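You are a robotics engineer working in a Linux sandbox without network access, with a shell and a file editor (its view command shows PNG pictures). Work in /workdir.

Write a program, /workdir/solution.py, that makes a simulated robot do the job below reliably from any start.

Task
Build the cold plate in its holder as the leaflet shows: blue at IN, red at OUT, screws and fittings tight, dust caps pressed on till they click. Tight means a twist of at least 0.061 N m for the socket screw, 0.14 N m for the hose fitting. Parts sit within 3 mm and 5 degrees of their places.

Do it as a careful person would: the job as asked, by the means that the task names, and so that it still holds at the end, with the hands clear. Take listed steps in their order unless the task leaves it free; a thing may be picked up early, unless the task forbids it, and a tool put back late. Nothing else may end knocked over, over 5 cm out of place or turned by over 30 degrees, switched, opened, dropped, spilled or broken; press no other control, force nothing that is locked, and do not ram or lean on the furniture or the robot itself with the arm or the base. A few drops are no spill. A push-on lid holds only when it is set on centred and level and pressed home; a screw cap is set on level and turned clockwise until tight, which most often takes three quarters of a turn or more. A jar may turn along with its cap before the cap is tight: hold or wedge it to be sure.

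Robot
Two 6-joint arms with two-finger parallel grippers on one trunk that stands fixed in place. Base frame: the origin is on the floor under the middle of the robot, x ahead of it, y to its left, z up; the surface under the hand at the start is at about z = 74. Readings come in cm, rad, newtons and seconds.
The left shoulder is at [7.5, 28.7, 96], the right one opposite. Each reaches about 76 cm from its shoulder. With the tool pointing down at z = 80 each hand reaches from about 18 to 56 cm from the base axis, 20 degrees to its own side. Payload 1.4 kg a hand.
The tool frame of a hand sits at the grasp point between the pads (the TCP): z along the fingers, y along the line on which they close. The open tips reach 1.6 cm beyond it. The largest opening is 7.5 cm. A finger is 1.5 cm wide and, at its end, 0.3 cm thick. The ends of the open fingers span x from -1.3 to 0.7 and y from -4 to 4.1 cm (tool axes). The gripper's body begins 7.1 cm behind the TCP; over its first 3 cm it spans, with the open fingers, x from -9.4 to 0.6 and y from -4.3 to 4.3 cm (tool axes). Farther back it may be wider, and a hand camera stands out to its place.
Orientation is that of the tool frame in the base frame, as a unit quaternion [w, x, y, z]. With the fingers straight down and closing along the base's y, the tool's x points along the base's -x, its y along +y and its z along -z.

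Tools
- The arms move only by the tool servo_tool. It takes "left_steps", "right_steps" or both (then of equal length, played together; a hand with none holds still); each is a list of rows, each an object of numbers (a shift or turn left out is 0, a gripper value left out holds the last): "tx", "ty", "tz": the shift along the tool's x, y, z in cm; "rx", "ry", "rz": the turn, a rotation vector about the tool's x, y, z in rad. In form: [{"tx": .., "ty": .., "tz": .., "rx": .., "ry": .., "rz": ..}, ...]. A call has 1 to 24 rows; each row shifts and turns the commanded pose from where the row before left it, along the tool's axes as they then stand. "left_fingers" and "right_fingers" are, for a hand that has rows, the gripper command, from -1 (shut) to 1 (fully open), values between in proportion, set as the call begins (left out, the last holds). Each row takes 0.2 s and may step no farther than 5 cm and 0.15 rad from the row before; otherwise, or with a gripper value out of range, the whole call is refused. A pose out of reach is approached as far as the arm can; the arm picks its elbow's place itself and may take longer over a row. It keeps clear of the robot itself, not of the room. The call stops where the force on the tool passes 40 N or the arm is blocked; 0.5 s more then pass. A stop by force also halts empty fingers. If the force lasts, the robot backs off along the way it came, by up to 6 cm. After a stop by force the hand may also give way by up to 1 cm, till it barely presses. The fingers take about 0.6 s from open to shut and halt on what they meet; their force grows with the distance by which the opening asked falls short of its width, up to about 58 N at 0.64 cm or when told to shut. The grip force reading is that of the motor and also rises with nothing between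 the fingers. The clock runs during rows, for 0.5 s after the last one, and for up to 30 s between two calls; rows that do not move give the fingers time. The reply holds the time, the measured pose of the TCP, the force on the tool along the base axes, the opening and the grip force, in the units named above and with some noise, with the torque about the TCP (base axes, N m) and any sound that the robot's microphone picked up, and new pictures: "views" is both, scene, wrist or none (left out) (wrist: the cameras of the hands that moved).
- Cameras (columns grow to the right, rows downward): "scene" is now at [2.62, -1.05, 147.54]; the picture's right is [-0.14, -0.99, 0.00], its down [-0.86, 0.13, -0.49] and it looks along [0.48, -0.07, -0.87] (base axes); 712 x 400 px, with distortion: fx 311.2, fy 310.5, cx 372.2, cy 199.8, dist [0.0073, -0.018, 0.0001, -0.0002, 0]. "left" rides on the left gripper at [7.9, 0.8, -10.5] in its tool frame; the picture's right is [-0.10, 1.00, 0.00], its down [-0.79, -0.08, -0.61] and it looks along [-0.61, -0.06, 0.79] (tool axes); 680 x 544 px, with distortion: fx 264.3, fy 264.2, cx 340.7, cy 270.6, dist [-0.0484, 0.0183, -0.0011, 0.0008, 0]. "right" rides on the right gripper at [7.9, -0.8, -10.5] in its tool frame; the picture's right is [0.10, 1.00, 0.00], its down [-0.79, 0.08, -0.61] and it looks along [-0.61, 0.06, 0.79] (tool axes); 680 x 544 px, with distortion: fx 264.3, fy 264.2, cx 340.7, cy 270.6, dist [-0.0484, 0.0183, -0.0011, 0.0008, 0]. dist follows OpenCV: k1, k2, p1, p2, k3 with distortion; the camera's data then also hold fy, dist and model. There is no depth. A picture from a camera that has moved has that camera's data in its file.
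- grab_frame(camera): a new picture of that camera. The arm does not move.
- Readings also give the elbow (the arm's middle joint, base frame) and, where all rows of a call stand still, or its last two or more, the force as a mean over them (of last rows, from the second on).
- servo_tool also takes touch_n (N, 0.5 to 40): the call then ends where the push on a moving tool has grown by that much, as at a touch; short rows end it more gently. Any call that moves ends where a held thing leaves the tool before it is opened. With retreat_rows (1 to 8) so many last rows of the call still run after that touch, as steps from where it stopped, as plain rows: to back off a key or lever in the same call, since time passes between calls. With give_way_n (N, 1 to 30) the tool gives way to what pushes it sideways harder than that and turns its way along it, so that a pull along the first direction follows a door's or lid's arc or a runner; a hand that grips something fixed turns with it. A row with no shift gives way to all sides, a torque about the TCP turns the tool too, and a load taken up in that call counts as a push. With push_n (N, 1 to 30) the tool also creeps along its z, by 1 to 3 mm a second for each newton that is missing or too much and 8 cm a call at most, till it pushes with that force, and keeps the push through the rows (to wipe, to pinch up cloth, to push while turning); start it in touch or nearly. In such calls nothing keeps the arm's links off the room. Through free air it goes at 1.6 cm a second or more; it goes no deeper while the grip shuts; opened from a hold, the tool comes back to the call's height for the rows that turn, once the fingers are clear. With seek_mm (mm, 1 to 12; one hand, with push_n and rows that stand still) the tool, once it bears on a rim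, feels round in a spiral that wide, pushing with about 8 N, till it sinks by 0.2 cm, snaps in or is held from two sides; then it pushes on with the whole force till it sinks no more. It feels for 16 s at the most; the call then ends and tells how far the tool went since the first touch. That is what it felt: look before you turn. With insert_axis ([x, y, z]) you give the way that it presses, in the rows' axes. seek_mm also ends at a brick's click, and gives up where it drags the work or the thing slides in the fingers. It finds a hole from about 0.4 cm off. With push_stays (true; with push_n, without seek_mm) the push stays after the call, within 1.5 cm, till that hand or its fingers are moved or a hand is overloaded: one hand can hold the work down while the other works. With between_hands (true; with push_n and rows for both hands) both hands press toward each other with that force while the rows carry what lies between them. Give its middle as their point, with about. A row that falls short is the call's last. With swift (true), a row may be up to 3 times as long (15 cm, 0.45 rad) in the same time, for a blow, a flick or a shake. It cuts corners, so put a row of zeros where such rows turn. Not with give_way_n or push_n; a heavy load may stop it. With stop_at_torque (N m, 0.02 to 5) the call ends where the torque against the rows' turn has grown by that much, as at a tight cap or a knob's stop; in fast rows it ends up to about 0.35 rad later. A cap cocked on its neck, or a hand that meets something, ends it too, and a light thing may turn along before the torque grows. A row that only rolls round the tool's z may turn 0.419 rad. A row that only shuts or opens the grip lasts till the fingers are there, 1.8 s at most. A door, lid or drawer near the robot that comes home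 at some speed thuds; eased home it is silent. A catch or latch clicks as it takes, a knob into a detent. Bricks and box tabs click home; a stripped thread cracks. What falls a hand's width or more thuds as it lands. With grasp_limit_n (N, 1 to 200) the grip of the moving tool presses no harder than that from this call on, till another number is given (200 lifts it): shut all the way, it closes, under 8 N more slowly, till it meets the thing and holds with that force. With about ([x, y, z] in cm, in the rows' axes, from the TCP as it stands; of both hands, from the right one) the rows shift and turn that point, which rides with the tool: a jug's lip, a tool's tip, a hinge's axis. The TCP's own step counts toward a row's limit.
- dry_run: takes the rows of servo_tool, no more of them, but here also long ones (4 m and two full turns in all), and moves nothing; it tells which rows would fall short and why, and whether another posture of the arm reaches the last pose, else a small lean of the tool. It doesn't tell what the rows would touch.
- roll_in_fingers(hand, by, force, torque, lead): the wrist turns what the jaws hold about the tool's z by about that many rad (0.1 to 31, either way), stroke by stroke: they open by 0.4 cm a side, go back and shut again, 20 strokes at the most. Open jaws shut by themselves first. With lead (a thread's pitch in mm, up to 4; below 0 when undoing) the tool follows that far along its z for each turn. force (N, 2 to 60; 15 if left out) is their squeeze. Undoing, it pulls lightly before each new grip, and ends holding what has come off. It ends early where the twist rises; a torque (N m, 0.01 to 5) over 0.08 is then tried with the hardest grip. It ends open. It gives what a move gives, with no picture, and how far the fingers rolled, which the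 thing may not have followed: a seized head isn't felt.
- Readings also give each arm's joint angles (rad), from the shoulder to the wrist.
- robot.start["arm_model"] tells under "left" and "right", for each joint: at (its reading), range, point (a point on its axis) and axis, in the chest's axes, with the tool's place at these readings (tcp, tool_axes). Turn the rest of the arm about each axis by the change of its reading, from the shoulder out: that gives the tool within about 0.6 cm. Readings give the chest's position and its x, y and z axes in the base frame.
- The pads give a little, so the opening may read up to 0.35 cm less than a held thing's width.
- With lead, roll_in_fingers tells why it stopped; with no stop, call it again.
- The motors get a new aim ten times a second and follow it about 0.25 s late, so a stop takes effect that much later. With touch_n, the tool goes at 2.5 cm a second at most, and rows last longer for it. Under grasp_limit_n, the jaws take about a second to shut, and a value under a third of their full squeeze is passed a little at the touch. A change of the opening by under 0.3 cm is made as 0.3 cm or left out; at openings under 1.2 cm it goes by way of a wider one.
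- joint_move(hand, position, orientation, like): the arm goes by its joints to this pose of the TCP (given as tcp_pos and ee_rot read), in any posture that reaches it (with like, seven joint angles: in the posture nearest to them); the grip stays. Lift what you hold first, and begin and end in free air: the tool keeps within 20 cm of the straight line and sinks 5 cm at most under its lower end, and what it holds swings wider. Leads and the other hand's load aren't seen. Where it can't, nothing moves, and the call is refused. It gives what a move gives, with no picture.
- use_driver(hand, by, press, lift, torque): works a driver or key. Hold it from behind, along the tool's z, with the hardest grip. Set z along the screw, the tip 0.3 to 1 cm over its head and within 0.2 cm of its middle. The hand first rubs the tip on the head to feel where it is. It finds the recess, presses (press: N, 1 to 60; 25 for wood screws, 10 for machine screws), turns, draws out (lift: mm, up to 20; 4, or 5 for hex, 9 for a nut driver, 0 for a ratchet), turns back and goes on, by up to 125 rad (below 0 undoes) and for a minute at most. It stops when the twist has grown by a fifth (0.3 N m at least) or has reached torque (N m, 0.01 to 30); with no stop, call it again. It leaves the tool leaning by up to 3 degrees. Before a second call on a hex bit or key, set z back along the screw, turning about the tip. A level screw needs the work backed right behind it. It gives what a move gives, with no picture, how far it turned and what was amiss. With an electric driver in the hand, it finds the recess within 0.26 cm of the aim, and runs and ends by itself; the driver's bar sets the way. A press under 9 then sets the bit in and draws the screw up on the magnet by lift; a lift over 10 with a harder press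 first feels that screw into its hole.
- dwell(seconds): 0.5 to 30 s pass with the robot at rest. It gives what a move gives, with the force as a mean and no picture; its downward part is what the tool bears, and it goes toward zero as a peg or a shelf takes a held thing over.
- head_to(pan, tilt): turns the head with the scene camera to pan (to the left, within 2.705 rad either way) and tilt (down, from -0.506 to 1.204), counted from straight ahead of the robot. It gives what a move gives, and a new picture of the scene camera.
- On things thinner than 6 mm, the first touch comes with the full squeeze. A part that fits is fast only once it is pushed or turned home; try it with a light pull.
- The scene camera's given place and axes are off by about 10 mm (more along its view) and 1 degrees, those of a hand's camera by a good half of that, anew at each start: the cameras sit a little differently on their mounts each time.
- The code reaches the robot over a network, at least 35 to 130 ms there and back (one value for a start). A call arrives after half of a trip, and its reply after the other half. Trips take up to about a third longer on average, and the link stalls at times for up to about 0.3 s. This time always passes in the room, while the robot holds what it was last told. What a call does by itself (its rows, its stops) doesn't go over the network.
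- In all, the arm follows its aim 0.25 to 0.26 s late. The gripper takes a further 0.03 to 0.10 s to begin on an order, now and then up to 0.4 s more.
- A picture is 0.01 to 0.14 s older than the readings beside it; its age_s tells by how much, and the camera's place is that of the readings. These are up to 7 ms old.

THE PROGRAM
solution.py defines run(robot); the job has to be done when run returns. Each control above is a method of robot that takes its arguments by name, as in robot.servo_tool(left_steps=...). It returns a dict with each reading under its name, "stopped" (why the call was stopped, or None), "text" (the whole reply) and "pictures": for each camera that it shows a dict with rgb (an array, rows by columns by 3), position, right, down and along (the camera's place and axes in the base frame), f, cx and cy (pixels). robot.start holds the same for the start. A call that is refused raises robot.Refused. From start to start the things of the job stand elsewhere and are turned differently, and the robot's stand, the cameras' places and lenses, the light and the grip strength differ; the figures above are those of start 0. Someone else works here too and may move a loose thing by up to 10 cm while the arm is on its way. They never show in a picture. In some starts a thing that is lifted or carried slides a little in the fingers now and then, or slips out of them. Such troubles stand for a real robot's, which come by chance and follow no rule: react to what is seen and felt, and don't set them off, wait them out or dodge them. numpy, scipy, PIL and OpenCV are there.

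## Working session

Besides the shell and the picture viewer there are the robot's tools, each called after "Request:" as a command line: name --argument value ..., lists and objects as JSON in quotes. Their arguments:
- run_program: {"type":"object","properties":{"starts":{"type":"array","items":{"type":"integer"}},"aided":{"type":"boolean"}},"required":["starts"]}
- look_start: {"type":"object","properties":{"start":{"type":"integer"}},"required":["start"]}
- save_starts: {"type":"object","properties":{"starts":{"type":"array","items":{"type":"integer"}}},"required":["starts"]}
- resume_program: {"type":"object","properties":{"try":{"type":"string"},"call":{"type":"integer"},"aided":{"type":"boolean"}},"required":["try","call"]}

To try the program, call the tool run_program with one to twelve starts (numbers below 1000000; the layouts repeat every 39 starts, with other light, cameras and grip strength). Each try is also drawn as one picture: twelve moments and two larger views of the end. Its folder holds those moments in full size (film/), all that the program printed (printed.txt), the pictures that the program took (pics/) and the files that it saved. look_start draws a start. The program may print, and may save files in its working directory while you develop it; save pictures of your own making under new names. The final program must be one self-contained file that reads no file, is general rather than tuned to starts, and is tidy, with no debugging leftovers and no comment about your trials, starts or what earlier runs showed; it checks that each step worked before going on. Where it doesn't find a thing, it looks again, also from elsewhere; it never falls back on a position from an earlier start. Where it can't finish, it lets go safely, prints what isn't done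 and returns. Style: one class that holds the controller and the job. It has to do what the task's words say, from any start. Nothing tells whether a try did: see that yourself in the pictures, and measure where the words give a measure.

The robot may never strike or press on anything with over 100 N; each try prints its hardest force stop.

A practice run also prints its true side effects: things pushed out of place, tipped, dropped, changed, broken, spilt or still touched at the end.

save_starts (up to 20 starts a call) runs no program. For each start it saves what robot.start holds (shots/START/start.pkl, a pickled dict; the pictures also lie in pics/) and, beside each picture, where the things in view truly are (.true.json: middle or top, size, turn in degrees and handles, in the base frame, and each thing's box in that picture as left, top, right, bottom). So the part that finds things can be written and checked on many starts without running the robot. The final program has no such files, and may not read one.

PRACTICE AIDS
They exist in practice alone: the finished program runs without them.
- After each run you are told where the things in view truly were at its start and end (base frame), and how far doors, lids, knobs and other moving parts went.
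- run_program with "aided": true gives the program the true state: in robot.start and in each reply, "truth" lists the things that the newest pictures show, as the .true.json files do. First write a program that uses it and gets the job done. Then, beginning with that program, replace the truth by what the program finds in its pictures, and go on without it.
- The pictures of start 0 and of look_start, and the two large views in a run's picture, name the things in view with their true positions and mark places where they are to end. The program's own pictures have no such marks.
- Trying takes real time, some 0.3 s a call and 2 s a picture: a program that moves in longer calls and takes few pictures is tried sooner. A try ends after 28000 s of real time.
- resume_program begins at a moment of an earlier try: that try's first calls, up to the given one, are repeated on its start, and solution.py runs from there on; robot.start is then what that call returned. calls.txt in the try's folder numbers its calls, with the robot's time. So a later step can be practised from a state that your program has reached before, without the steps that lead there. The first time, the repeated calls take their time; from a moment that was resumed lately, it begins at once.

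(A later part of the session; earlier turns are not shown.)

View /tmp/a.png

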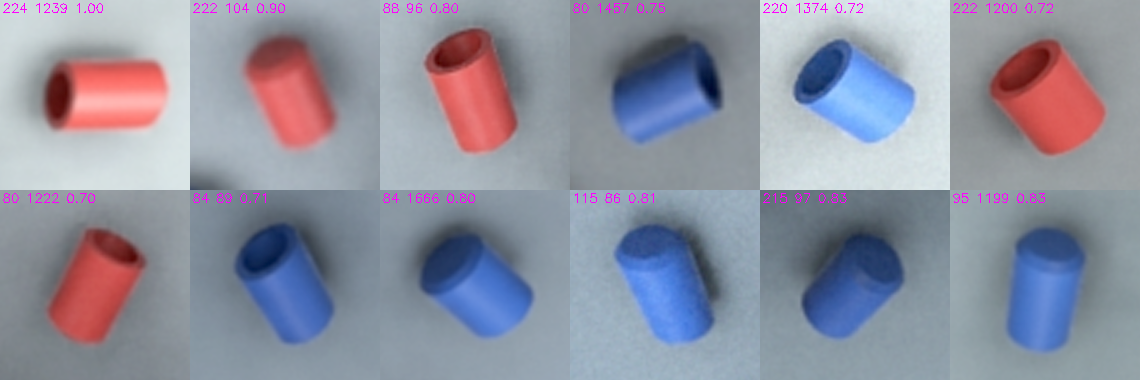

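```bash
cd /workdir && wc -l src/*.py && cat src/00_head.py src/10_geometry.py src/20_vision.py; cat /tmp/pl1.txt | tail -45; pgrep -af python | head
```

```text
    12 src/00_head.py
   214 src/10_geometry.py
   256 src/20_vision.py
   347 src/30_parts.py
   267 src/40_motion.py
   215 src/50_sight.py
   182 src/55_survey.py
   238 src/60_handling.py
   315 src/70_job.py
  2046 total
"""Builds the cold plate in its holder with two soft arms and their hand cameras."""

import contextlib
import functools
import itertools
import math
from types import SimpleNamespace

import cv2
import numpy as np
from scipy.spatial.transform import Rotation

# ----------------------------------------------------------------------------------------------
# Poses (4 x 4, cm) and the arms' kinematics
# ----------------------------------------------------------------------------------------------

HANDS = ("left", "right")
SIDE = {"left": 1.0, "right": -1.0}
OTHER = {"left": "right", "right": "left"}
EX, EY, EZ = np.eye(3)
DOWN = np.diag([-1.0, 1.0, -1.0])
UPPER_ARM, FOREARM, FOREARM_BEND = 26.4, math.hypot(24.5, 6.0), math.atan2(6.0, 24.5)
WRIST_TO_TCP = np.array([4.4, 0.0, 16.63])
JOINT_LOW = np.array([-1.6, -0.9, 0.50, -1.40, 0.18, -1.92])
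JOINT_HIGH = np.array([1.6, 1.9, 2.85, 1.40, 2.96, 1.92])
CAMERA = np.array([7.9, 0.0, -10.5])
PINCH = np.array([0.0, 0.0, 1.2])
TABLE, REACH = 74.0, 66.0


def unit(v):
    v = np.asarray(v, float)
    return v / np.maximum(np.linalg.norm(v, axis=-1, keepdims=True), 1e-12)


def norm(v):
    return np.linalg.norm(v, axis=-1)


def rot(vector):
    return cv2.Rodrigues(np.asarray(vector, float))[0]


def rotvec(matrix):
    return Rotation.from_matrix(matrix).as_rotvec()


def pose(position=(0.0, 0.0, 0.0), rotation=np.eye(3)):
    T = np.eye(4)
    T[:3, :3], T[:3, 3] = rotation, position
    return T


def inverse(T):
    return pose(-T[:3, :3].T @ T[:3, 3], T[:3, :3].T)


def apply(T, points):
    return np.asarray(points, float) @ T[:3, :3].T + T[:3, 3]


def shifted(T, shift):
    return pose(T[:3, 3] + shift, T[:3, :3])


def nudged(T, step):
    """T shifted by step[:3] and turned about its own origin by step[3:], both in outer axes."""
    return pose(T[:3, 3] + step[:3], rot(step[3:]) @ T[:3, :3])


def offset(A, B):
    """The step that nudges pose A into pose B."""
    return np.r_[B[:3, 3] - A[:3, 3], rotvec(B[:3, :3] @ A[:3, :3].T)]


def turned_about(T, point, vector):
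    R = rot(vector)
    return pose(point + R @ (T[:3, 3] - point), R @ T[:3, :3])


def flat(x, y, z, yaw):
    return pose((x, y, z), rot(EZ * yaw))


def yaw_of(v):
    return math.atan2(v[1], v[0])


def wrap(angle, period=2 * math.pi):
    return (angle + period / 2) % period - period / 2


def nearer_hand(point):
    return "left" if point[1] > 0 else "right"


def attitude(heading, lean):
    """Tool axes with the fingers leaning out of the vertical toward the heading, jaws level."""
    return rot(EZ * heading) @ DOWN @ rot(-EY * lean)


def lever(arm):
    """Carries a step of a pose over to a point that lies by arm from the pose's origin."""
    M = np.eye(6)
    M[:3, 3:] = ((0, arm[2], -arm[1]), (-arm[2], 0, arm[0]), (arm[1], -arm[0], 0))
    return M


def arm_chain(hand, q):
    """Points on the six joint axes, the axes, the tool pose and the links' turns at joint angles q."""
    s = SIDE[hand]
    links = ((6, 30 * s, 96), (2, 0, 0), (0, 0, UPPER_ARM), (24.5, 0, 6), (0, 0, -7.4), (0, 0, 0))
    turns = q - np.array([0, 0, 1, 1, 1, 0]) * math.pi / 2
    p, R, points, axes, frames = np.zeros(3), np.eye(3), [], [], []
    for link, axis, turn in zip(links, (-s * EZ, EY, EY, EY, s * EX, s * EZ), turns):
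        p = p + R @ link
        points.append(p)
        axes.append(R @ axis)
        frames.append(R)
        R = R @ rot(axis * turn)
    R = R @ DOWN
    return np.array(points), np.array(axes), pose(p + R @ WRIST_TO_TCP, R), frames


def forward(hand, q):
    return arm_chain(hand, q)[2]


def jacobian(hand, q):
    points, axes, T, _ = arm_chain(hand, q)
    return np.vstack([np.cross(axes, T[:3, 3] - points).T, axes.T])


def joints_for(hand, T):
    """Joint angles for one tool pose or many; out of reach, the elbow's angle falls below its range."""
    s, R = SIDE[hand], T[..., :3, :3]
    x, y, z = np.moveaxis(T[..., :3, 3] - R @ WRIST_TO_TCP - (6, 30 * s, 96), -1, 0)
    swing = np.arctan2(y, x)
    cos, sin = np.cos(swing)[..., None], np.sin(swing)[..., None]
    ahead, aside = cos * R[..., 0, :] + sin * R[..., 1, :], cos * R[..., 1, :] - sin * R[..., 0, :]
    pitch = np.arctan2(-ahead[..., 2], -R[..., 2, 2])
    r, z = np.hypot(x, y) - 2 + 7.4 * np.sin(pitch), z + 7.4 * np.cos(pitch)
    c = (r * r + z * z - UPPER_ARM ** 2 - FOREARM ** 2) / (2 * UPPER_ARM * FOREARM)
    bend = np.arccos(np.clip(c, -1, 1)) - np.maximum(c - 1, 0)
    shoulder = np.arctan2(r, z) - np.arctan2(FOREARM * np.sin(bend), UPPER_ARM + FOREARM * np.cos(bend))
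    elbow = bend + FOREARM_BEND
    return np.stack([-s * swing, shoulder, elbow, pitch + math.pi - shoulder - elbow,
                     np.arccos(np.clip(-s * aside[..., 2], -1, 1)), s * np.arctan2(-aside[..., 0], aside[..., 1])], -1)


def joint_room(q):
    """How far the joint nearest to an end of its working range is from that end (rad)."""
    return np.minimum(q - JOINT_LOW, JOINT_HIGH - q).min(-1)


# What sets the true tool apart from the one that is read: the joints' zeros, the place and tilt of
# each link, the wrist's flex, and last the camera's seat on its mount.
ERROR_SPREAD = np.r_[[0.01] * 3, [0.04] * 3, 2.5, 2.5, 0.5, 0.012, 0.012, 0.025, ([0.08] * 3 + [0.0014] * 3) * 5,
                     [0.005] * 3, [0.7] * 3, [0.008] * 3]
ERROR_MEAN = np.r_[np.zeros(42), -0.002, -0.006, 0, np.zeros(6)]


def true_tool(hand, q, errors):
    """The true tool pose at the joint readings q, and its steps per change of each error."""
    points, axes, T, frames = arm_chain(hand, q + errors[:6])
    levers = [lever(T[:3, 3] - p) for p in points]
    J = np.array([M[:, 3:] @ axis for M, axis in zip(levers, axes)]).T
    load = 0.06 * np.cross(points - apply(T, (-4.2, 0, -9)), axes)[:, 2]
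    links = [np.hstack([M[:, :3] @ R, M[:, 3:] @ R]) for M, R in zip(levers, frames)]
    slopes = np.hstack([J, *links, (J * load)[:, 3:], np.zeros((6, 6))])
    return nudged(T, slopes[:, 6:] @ errors[6:]), slopes


def camera_mount(hand, errors):
    """The pose of a hand's camera in its tool frame."""
    tilted = np.array([[0, -0.791, -0.612], [1, 0, 0], [0, -0.612, 0.791]])
    drawn = pose(CAMERA + EY * 0.8 * SIDE[hand], rot(EZ * 0.098 * SIDE[hand]) @ rot(rotvec(tilted)))
    return nudged(drawn, errors[-6:])


# The trunk, the neck and the shoulders, with the margin that the robot itself keeps round them.
ROBOT_BOXES = [(pose((0, 0, 70)), (17, 45, 22.3)), (pose((0, 0, 120)), (7, 9, 40)),
               (pose((6, 30, 100)), (9, 8, 11)), (pose((6, -30, 100)), (9, 8, 11))]
TIP_BALLS, FINGER_BALLS = 14, 26


def hand_balls(hand, opening):
    """Balls (x, y, z, radius) in the tool frame that outline the gripper; the fingers come first."""
    finger = ((0.57, 0.0, 1.55, 0), (0.57, 0.28, 1.55, 0), (-0.6, 0.0, 1.55, 0), (-0.6, 0.28, 1.55, 0),
              (0.32, 0.25, 0.5, 0.25), (-1.0, 0.17, 0.8, 0.17), (-1.55, 0.25, 0, 0.25), (0.2, 0.4, -0.6, 0.37),
              (0.1, 0.5, -1.7, 0.47), (-0.2, 0.85, -3.2, 0.77), (-0.5, 1.2, -4.7, 1.07), (-2.2, 0.3, -0.8, 0.3),
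              (-2.85, 0.4, -1.6, 0.35), (-3.65, 0.5, -2.5, 0.4), (-4.4, 0.6, -3.4, 0.45), (-5.5, 0.65, -4.2, 0.6),
              (-6.6, 0.7, -5.1, 0.8), (-8.2, 1.0, -6.6, 1.7))
    balls = [(x, s * (opening / 2 + y), z, r) for x, y, z, r in finger for s in (1, -1)]
    balls += [(x, y, -8.6, 1.7) for x in (-7.9, -4.4, -0.9) for y in (-3.2, 0, 3.2)]
    balls += [(-4.4, 0, z, 3.6) for z in (-12, -16.6)]
    balls += [(x, y + 0.8 * SIDE[hand], z, 0.6) for y in (-1.7, 0, 1.7)
              for x, z in ((9.3, -10.7), (9.3, -12.8), (6.8, -11.6), (3.5, -11.5))]
    return np.array(balls)


def arm_balls(hand, q):
    """Balls in the base frame that outline the wrist's motors, the forearm and the elbow."""
    points, axes, _, frames = arm_chain(hand, q)
    outward = SIDE[hand] * axes[4]
    centres = [points[4] + 3.5 * outward, points[4] + 7.5 * outward, points[3] + 4 * outward]
    centres += [points[3] - back * frames[3][:, 0] for back in (0, 4.5, 9, 13.5, 18.5)] + [points[2]]
    return np.c_[centres, [4.0] * 7 + [5.5] * 2]


def box_gaps(balls, frames, halves):
    """The gap between each box (its pose and half sizes) and each ball."""
    beyond = np.abs((balls[None, :, :3] - frames[:, None, :3, 3]) @ frames[:, :3, :3]) - halves[:, None]
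    return norm(np.maximum(beyond, 0)) + np.minimum(beyond.max(2), 0) - balls[:, 3]


def obstructed(eye, points, boxes):
    """Tells for each point if a box stands between it and the eye."""
    frames, halves = np.array([b[0] for b in boxes]), np.array([b[1] for b in boxes])[:, None] - 0.03
    start = (eye - frames[:, None, :3, 3]) @ frames[:, :3, :3]
    way = (points - eye) @ frames[:, :3, :3] + 1e-9
    a, b = (-halves - start) / way, (halves - start) / way
    enter, leave = np.minimum(a, b).max(2), np.maximum(a, b).min(2)
    return np.any((enter < leave) & (leave > 0) & (enter < 1 - 0.12 / norm(way)), 0)


# ----------------------------------------------------------------------------------------------
# Cameras, and fitting the edges of a known shape to pictures
# ----------------------------------------------------------------------------------------------

# Colour directions in which the inside of an edge differs from its outside; ANY takes any change.
ANY = (0.0, 0.0, 0.0)
DARK = (-0.58, -0.58, -0.58)
BRIGHT = (0.58, 0.58, 0.58)
YELLOW = (0.7, 0.7, -1.0)
RED = (1.0, -1.0, 0.0)
BLUE = (-1.0, 0.0, 1.0)
GREEN = (-1.0, 1.0, 0.0)
BORDER = 80
RESTING = (0.5, 0.5, 0.1, 0.015, 0.015, 0.2)


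def make_view(picture, T=None):
    """A picture made ready for measuring, taken from pose T or else from where its data say."""
    if T is None:
        T = pose(picture["position"], rot(rotvec(np.array([picture[k] for k in ("right", "down", "along")]).T)))
    image = np.asarray(picture["rgb"], np.float32) / 200
    smooth = cv2.GaussianBlur(image, (0, 0), 0.8)
    slopes = [np.pad(cv2.Sobel(smooth, -1, dx, 1 - dx, scale=0.35), ((BORDER,) * 2, (BORDER,) * 2, (0, 0)))
              for dx in (1, 0)]
    hidden = np.pad(np.zeros(np.subtract(image.shape[:2], 8), np.uint8), 4, constant_values=255)
    return SimpleNamespace(T=T, image=image, slopes=slopes, hidden=hidden, f=np.array([picture["f"], picture["fy"]]),
                           c=np.array([picture["cx"], picture["cy"]]), dist=np.array(picture["dist"], float))


def project(view, points):
    X = (np.asarray(points, float) - view.T[:3, 3]) @ view.T[:3, :3]
    depth = np.maximum(X[..., 2], 1e-3)
    x, y = X[..., 0] / depth, X[..., 1] / depth
    k1, k2, p1, p2, _ = view.dist
    r = np.minimum(x * x + y * y, 3.2)
    gain = 1 + r * (k1 + r * k2)
    u = x * gain + 2 * p1 * x * y + p2 * (r + 2 * x * x)
    v = y * gain + 2 * p2 * x * y + p1 * (r + 2 * y * y)
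    return np.clip(np.stack([u, v], -1) * view.f + view.c, -9999, 9999)


def rays(view, pixels):
    K = np.array([[view.f[0], 0, view.c[0]], [0, view.f[1], view.c[1]], [0, 0, 1]])
    xy = cv2.undistortPoints(np.asarray(pixels, float).reshape(-1, 1, 2), K, view.dist)[:, 0]
    return unit(np.c_[xy, np.ones(len(xy))] @ view.T[:3, :3].T)


def sample(image, pixels, outside=0):
    pixels = np.asarray(pixels, np.float32)
    if not pixels.size:
        return np.zeros(pixels.shape[:-1] + image.shape[2:])
    grid = pixels if pixels.ndim == 3 else pixels[None]
    values = cv2.remap(image, grid[..., 0], grid[..., 1], cv2.INTER_LINEAR, borderValue=(outside,) * 3)
    return values if pixels.ndim == 3 else values[0]


def colour_cue(image, hues):
    """How much each pixel shows a hue of that range (degrees); with no range, how sharply the grey changes there."""
    hue, saturation, value = cv2.split(cv2.cvtColor(cv2.GaussianBlur(image, (0, 0), 0.8), cv2.COLOR_RGB2HSV))
    vivid = np.clip((saturation * value / (value + 0.1) - 0.08) / 0.2, 0, 1)
    if hues:
        return vivid * ((hue - hues[0]) % 360 < hues[1] - hues[0])
    relief = cv2.morphologyEx(value, cv2.MORPH_GRADIENT, np.ones((5, 5)))
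    return np.clip((relief - 0.08) / 0.25, 0, 1) * (1 - cv2.dilate(vivid, np.ones((7, 7))))


def edge(points, tangents, outward, tint):
    """Edge samples, one a row: place, direction, a vector toward the outside, colour direction."""
    return np.hstack(np.broadcast_arrays(points, tangents, outward, np.asarray(tint, float)))


def line_edge(a, b, outward, tint, spacing=0.2, trim=0.12):
    a, b = np.asarray(a, float), np.asarray(b, float)
    length = norm(b - a)
    count = max(1, round((length - 2 * trim) / spacing))
    along = trim + (np.arange(count) + 0.5) / count * (length - 2 * trim)
    return edge(a + along[:, None] * unit(b - a), unit(b - a), outward, tint)


def ring_edge(centre, radius, tint, count=16):
    angles = (np.arange(count) + 0.5) * 2 * math.pi / count
    out = np.c_[np.cos(angles), np.sin(angles), np.zeros(count)]
    return edge(np.asarray(centre, float) + radius * out, np.cross(EZ, out), out, tint)


def corners(half):
    return [np.array([a * half[0], b * half[1], 0]) for a in (1, -1) for b in (1, -1)]


def sides(half):
    """The four sides of a rectangle: outward direction and both ends."""
    for n, t, a, b in ((EX, EY, *half), (-EX, EY, *half), (EY, EX, *half[::-1]), (-EY, EX, *half[::-1])):
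        yield n, n * a - t * b, n * a + t * b


def patch_edge(centre, half, tint, spacing=0.2):
    return np.vstack([line_edge(a + centre, b + centre, n, tint, spacing) for n, a, b in sides(half)])


def edges_in_picture(view, T, edges):
    """Each edge sample's place, pixel, directions along and outward, and outward pixels per cm of shift."""
    R = T[:3, :3]
    points = apply(T, edges[:, :3])
    across = unit(np.cross(points - view.T[:3, 3], edges[:, 3:6] @ R.T))
    across *= np.sign(np.sum(across * (edges[:, 6:9] @ R.T), 1))[:, None]
    pixels = project(view, points)
    along = unit(project(view, points + 0.01 * edges[:, 3:6] @ R.T) - pixels)
    normal = along[:, ::-1] * (1, -1)
    gain = np.sum(normal * (project(view, points + 0.01 * across) - pixels), 1, keepdims=True) / 0.01
    return points, pixels, along, normal * np.sign(gain), across * np.abs(gain)


def measure_edges(view, T, edges, reach):
    """Looks across each projected edge sample for the picture's edge.

    Gives the samples' pixel shifts per step of the pose, the shifts found, and the edges' contrast.
    """
    points, pixels, along, normal, slope = edges_in_picture(view, T, edges)
    seen = sample(view.hidden, pixels, 255) == 0
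    if not seen.any():
        return np.zeros((0, 6)), np.zeros(0), np.zeros(0), seen
    rows = np.hstack([slope, np.cross(points - T[:3, 3], slope)])[seen]
    steps = np.arange(-2 * reach - 3, 2 * reach + 4) / 2
    strip = pixels[seen, None] + normal[seen, None] * steps[:, None]
    profile = sum(sample(view.image, strip + k * along[seen, None]) for k in (-1, 0, 1)) / 3
    change = profile[:, :-4] - profile[:, 4:]
    tint = edges[seen, None, 9:]
    contrast = np.where(np.any(tint, 2), np.sum(change * tint, 2), norm(change))
    before, here, after = contrast[:, :-2], contrast[:, 1:-1], contrast[:, 2:]
    steps = steps[3:-3]
    peaks = np.where((here >= before) & (here > after), np.maximum(here, 0), 0)
    best = (np.arange(len(rows)), np.argmax(peaks * np.exp(-(steps / reach) ** 2), 1))
    curve = np.minimum(before[best] - 2 * here[best] + after[best], -1e-6)
    shift = steps[best[1]] + np.clip(0.25 * (before[best] - after[best]) / curve, -0.25, 0.25)
    return rows, shift, peaks[best], seen


def fit_pose(views, T, outline, spread, reaches=(6, 3, 2), basis=np.eye(6)):
    """Refines pose T of a shape against the views.

    outline(eye) gives the shape's edges as seen from a point in its own frame. The pose may change
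    along the columns of basis, by about spread each.
    """
    start, belief = T, np.diag(1 / np.square(spread))
    reduce = np.linalg.pinv(basis)
    for reach in reaches:
        found = [measure_edges(v, T, outline(apply(inverse(T), v.T[:3, 3])), reach) for v in views]
        rows, shift, contrast = (np.concatenate([f[k] for f in found]) for k in range(3))
        rows, trust = rows @ basis, np.clip(contrast / 0.1 - 0.15, 0, 1)
        moved, step = reduce @ offset(start, T), np.zeros(basis.shape[1])
        for scale in np.geomspace(reach, max(0.5, reach / 6), 5):
            weight = trust / (1 + ((shift - rows @ step) / scale) ** 2) ** 2 / max(3 * scale, 2) ** 2
            info = rows.T @ (rows * weight[:, None])
            step = np.linalg.solve(info + belief, rows.T @ (weight * shift) - belief @ moved)
        T = nudged(T, basis @ step)
    match = trust * np.exp(-0.5 * ((shift - rows @ step) / 0.8) ** 2)
    return SimpleNamespace(T=T, info=info, count=len(match), score=float(match.sum() / max(len(match), 25)))


def sweep(view, guesses, outline, radius):
    """Slides the outline of each guessed pose over the picture, by up to radius cm.

    Gives pairs of a guess and the pose it slid to, the best match first.
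    """
    eye, matches = view.T[:3, 3], []
    for T in guesses:
        depth = (T[:3, 3] - eye) @ view.T[:3, 2]
        edges = outline(apply(inverse(T), eye))
        edges = edges[::len(edges) // 120 + 1]
        _, pixels, _, normal, _ = edges_in_picture(view, T, edges)
        seen = sample(view.hidden, pixels, 255) == 0
        if depth < 3 or seen.sum() < 6:
            continue
        reach = min(int(radius * view.f[0] / depth) + 1, BORDER)
        total = np.zeros((2 * reach + 1, 2 * reach + 1), np.float32)
        for (u, v), n, tint in zip(np.rint(pixels[seen]).astype(int) + BORDER, normal[seen].tolist(), edges[seen, 9:]):
            window = np.s_[v - reach:v + reach + 1, u - reach:u + reach + 1]
            change = view.slopes[0][window] * -n[0] - view.slopes[1][window] * n[1]
            contrast = np.maximum(change @ tint.astype(np.float32), 0) if tint.any() else norm(change)
            total += contrast / (contrast + 0.15)
        _, best, _, (u, v) = cv2.minMaxLoc(total)
        shift = view.T[:3, :2] @ ((u - reach, v - reach) / view.f) * depth
        matches.append((best / (seen.sum() + 8), T, shifted(T, shift)))
    return [match[1:] for match in sorted(matches, key=lambda match: -match[0])]


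def scan(views, T, outline, shifts):
    """How well a shape's edges show in the views, from 0 to 1, for each shift of the pose T."""
    total, count = 0, 20
    for view in views:
        edges = outline(apply(inverse(T), view.T[:3, 3]))
        edges = edges[::len(edges) // 120 + 1]
        points, _, _, normal, _ = edges_in_picture(view, T, edges)
        pixels = project(view, points + shifts[:, None])
        change = -sum(sample(slope, pixels + BORDER) * n[:, None] for slope, n in zip(view.slopes, normal.T))
        contrast = np.where(edges[:, 9:].any(1), np.maximum(np.sum(change * edges[:, 9:], 2), 0), norm(change))
        seen = sample(view.hidden, pixels, 255) == 0
        total, count = total + np.sum(seen * contrast / (contrast + 0.15), 1), count + seen.sum(1)
    return total / count


def on_level(eye, point, height):
    """Where the line from the eye through the point is at that height."""
    return eye + (point - eye) * ((height - eye[2]) / (point[..., 2:] - eye[2]))


def credit(fit):
    """How much speaks for a fit: its edges, and the sign that tells which way round the part is."""
    return fit.score + 0.2 * fit.sign


def best_fit(views, guesses, shape, radius, spread, basis=np.eye(6), outline_at=None):
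    """The best fit of a shape to the views, from guesses that may be so many cm off along the level.

    outline_at(T) gives the shape's outline less what is hidden at that pose.
    """
    fits = [SimpleNamespace(T=guesses[0], score=0.0, count=0, sign=0.0)]
    for view in views:
        for guess, T in sweep(view, guesses, shape.outline, radius)[:6]:
            centre, level = (apply(S, EZ * shape.height / 2) for S in (T, guess))
            if unit(centre - view.T[:3, 3])[2] < -0.5:
                T = shifted(T, on_level(view.T[:3, 3], centre, level[2]) - centre)
            outline = outline_at(T) if outline_at else shape.outline
            fit = fit_pose(views, T, outline, spread, (6, 3, 2, 2), basis)
            if len(views) > 1:
                singles = [fit_pose([v], fit.T, outline, (0.07,) * 3, (3, 2), np.eye(6)[:, :3]) for v in views]
                fit.score = sum(one.score * one.count for one in singles) / max(sum(one.count for one in singles), 1)
            unhidden = sum(len(shape.outline(apply(inverse(T), v.T[:3, 3]))) for v in views)
            fit.score *= min(2.5 * fit.count / max(unhidden, 25), 1)
            fit.sign = np.mean([shape.telltale(v, fit.T) for v in views]) if shape.telltale else 0.0
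            fits.append(fit)
    return max(fits, key=credit)


def turned_outline(profile, eye, spacing=0.1):
    """Visible edges of a body of revolution about z; a profile row is z0, r0, z1, r1, colour direction."""
    bearing, distance = yaw_of(eye), max(math.hypot(eye[0], eye[1]), 1e-6)
    edges = []
    for k, (z0, r0, z1, r1, tint) in enumerate(profile):
        grazing = (r0 + (r1 - r0) * (eye[2] - z0) / (z1 - z0)) / distance
        for sign in (1, -1) if abs(grazing) < 0.95 else ():
            out = rot(EZ * (bearing + sign * math.acos(grazing)))[:, 0]
            edges.append(line_edge(r0 * out + z0 * EZ, r1 * out + z1 * EZ, out, tint, spacing, 0.04))
        for z, r, end in ((z0, r0, -1), (z1, r1, 1)):
            if 0 <= k + end < len(profile) and profile[k + end][2 - end] > r - 0.1:
                continue
            rim = ring_edge(z * EZ, r, tint, 24)
            wall_shows = rim[:, 6:8] @ eye[:2] / distance > grazing
            edges.append(rim[wall_shows != (end * (eye[2] - z) > 0)])
    edges = np.vstack(edges)
    path = edges[:, None, :3] + unit(eye - edges[:, None, :3]) * np.arange(0.1, 3, 0.1)[:, None]
    heights = np.ravel([(row[0] + 0.01, row[2] - 0.01) for row in profile])
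    radii = np.interp(path[..., 2], heights, np.ravel([(row[1], row[3]) for row in profile]), 0, 0)
    return edges[np.all(norm(path[..., :2]) > radii - 0.02, 1)]


0 [48. -2.] Bl33e1.19fr22fl36Gr33e1.35Ml2>r25e1.20Sr-21Sr-21Sr-24Sr28Fr5>r-24Fr-24Cr45>l-21Cr30 20s
1 [48.  3.] Bl22e1.19fl25fl19Gl22e1.19Ml7e0.84Sr13>r-21Sr-15Sr-21Sr42>r-21Fr25Fr-30Cr36Cr25>l-21 22s
2 [44.  8.] Bl7e1.44fl7fl50Gl7e1.44Ml7e1.43Sl-21Sl-21Sr-21Sl39>l-21Fl16Fl42Cl45>l-21Cr25>r-21 25s
3 [38. -2.] Bl7e1.30fr5fr7Gl7e1.30Ml7e1.29Sr-27Sr-1>l-21Sr5>r33Sl36(0.6)[m4.1@26,-25]>l-21Fr16>r-24Fr-10>l36Cr28Cr7 37s
4 [54.  8.] Bl39e1.17fl25fl45Gl28e1.02Ml19>l25e0.96Sr-18Sr22>r-21Sr5(0.6)>r-21Sr5>r-21Fl48>l-24Fr22>r-24Cr48>l-21Cr42>r-21 30s
```

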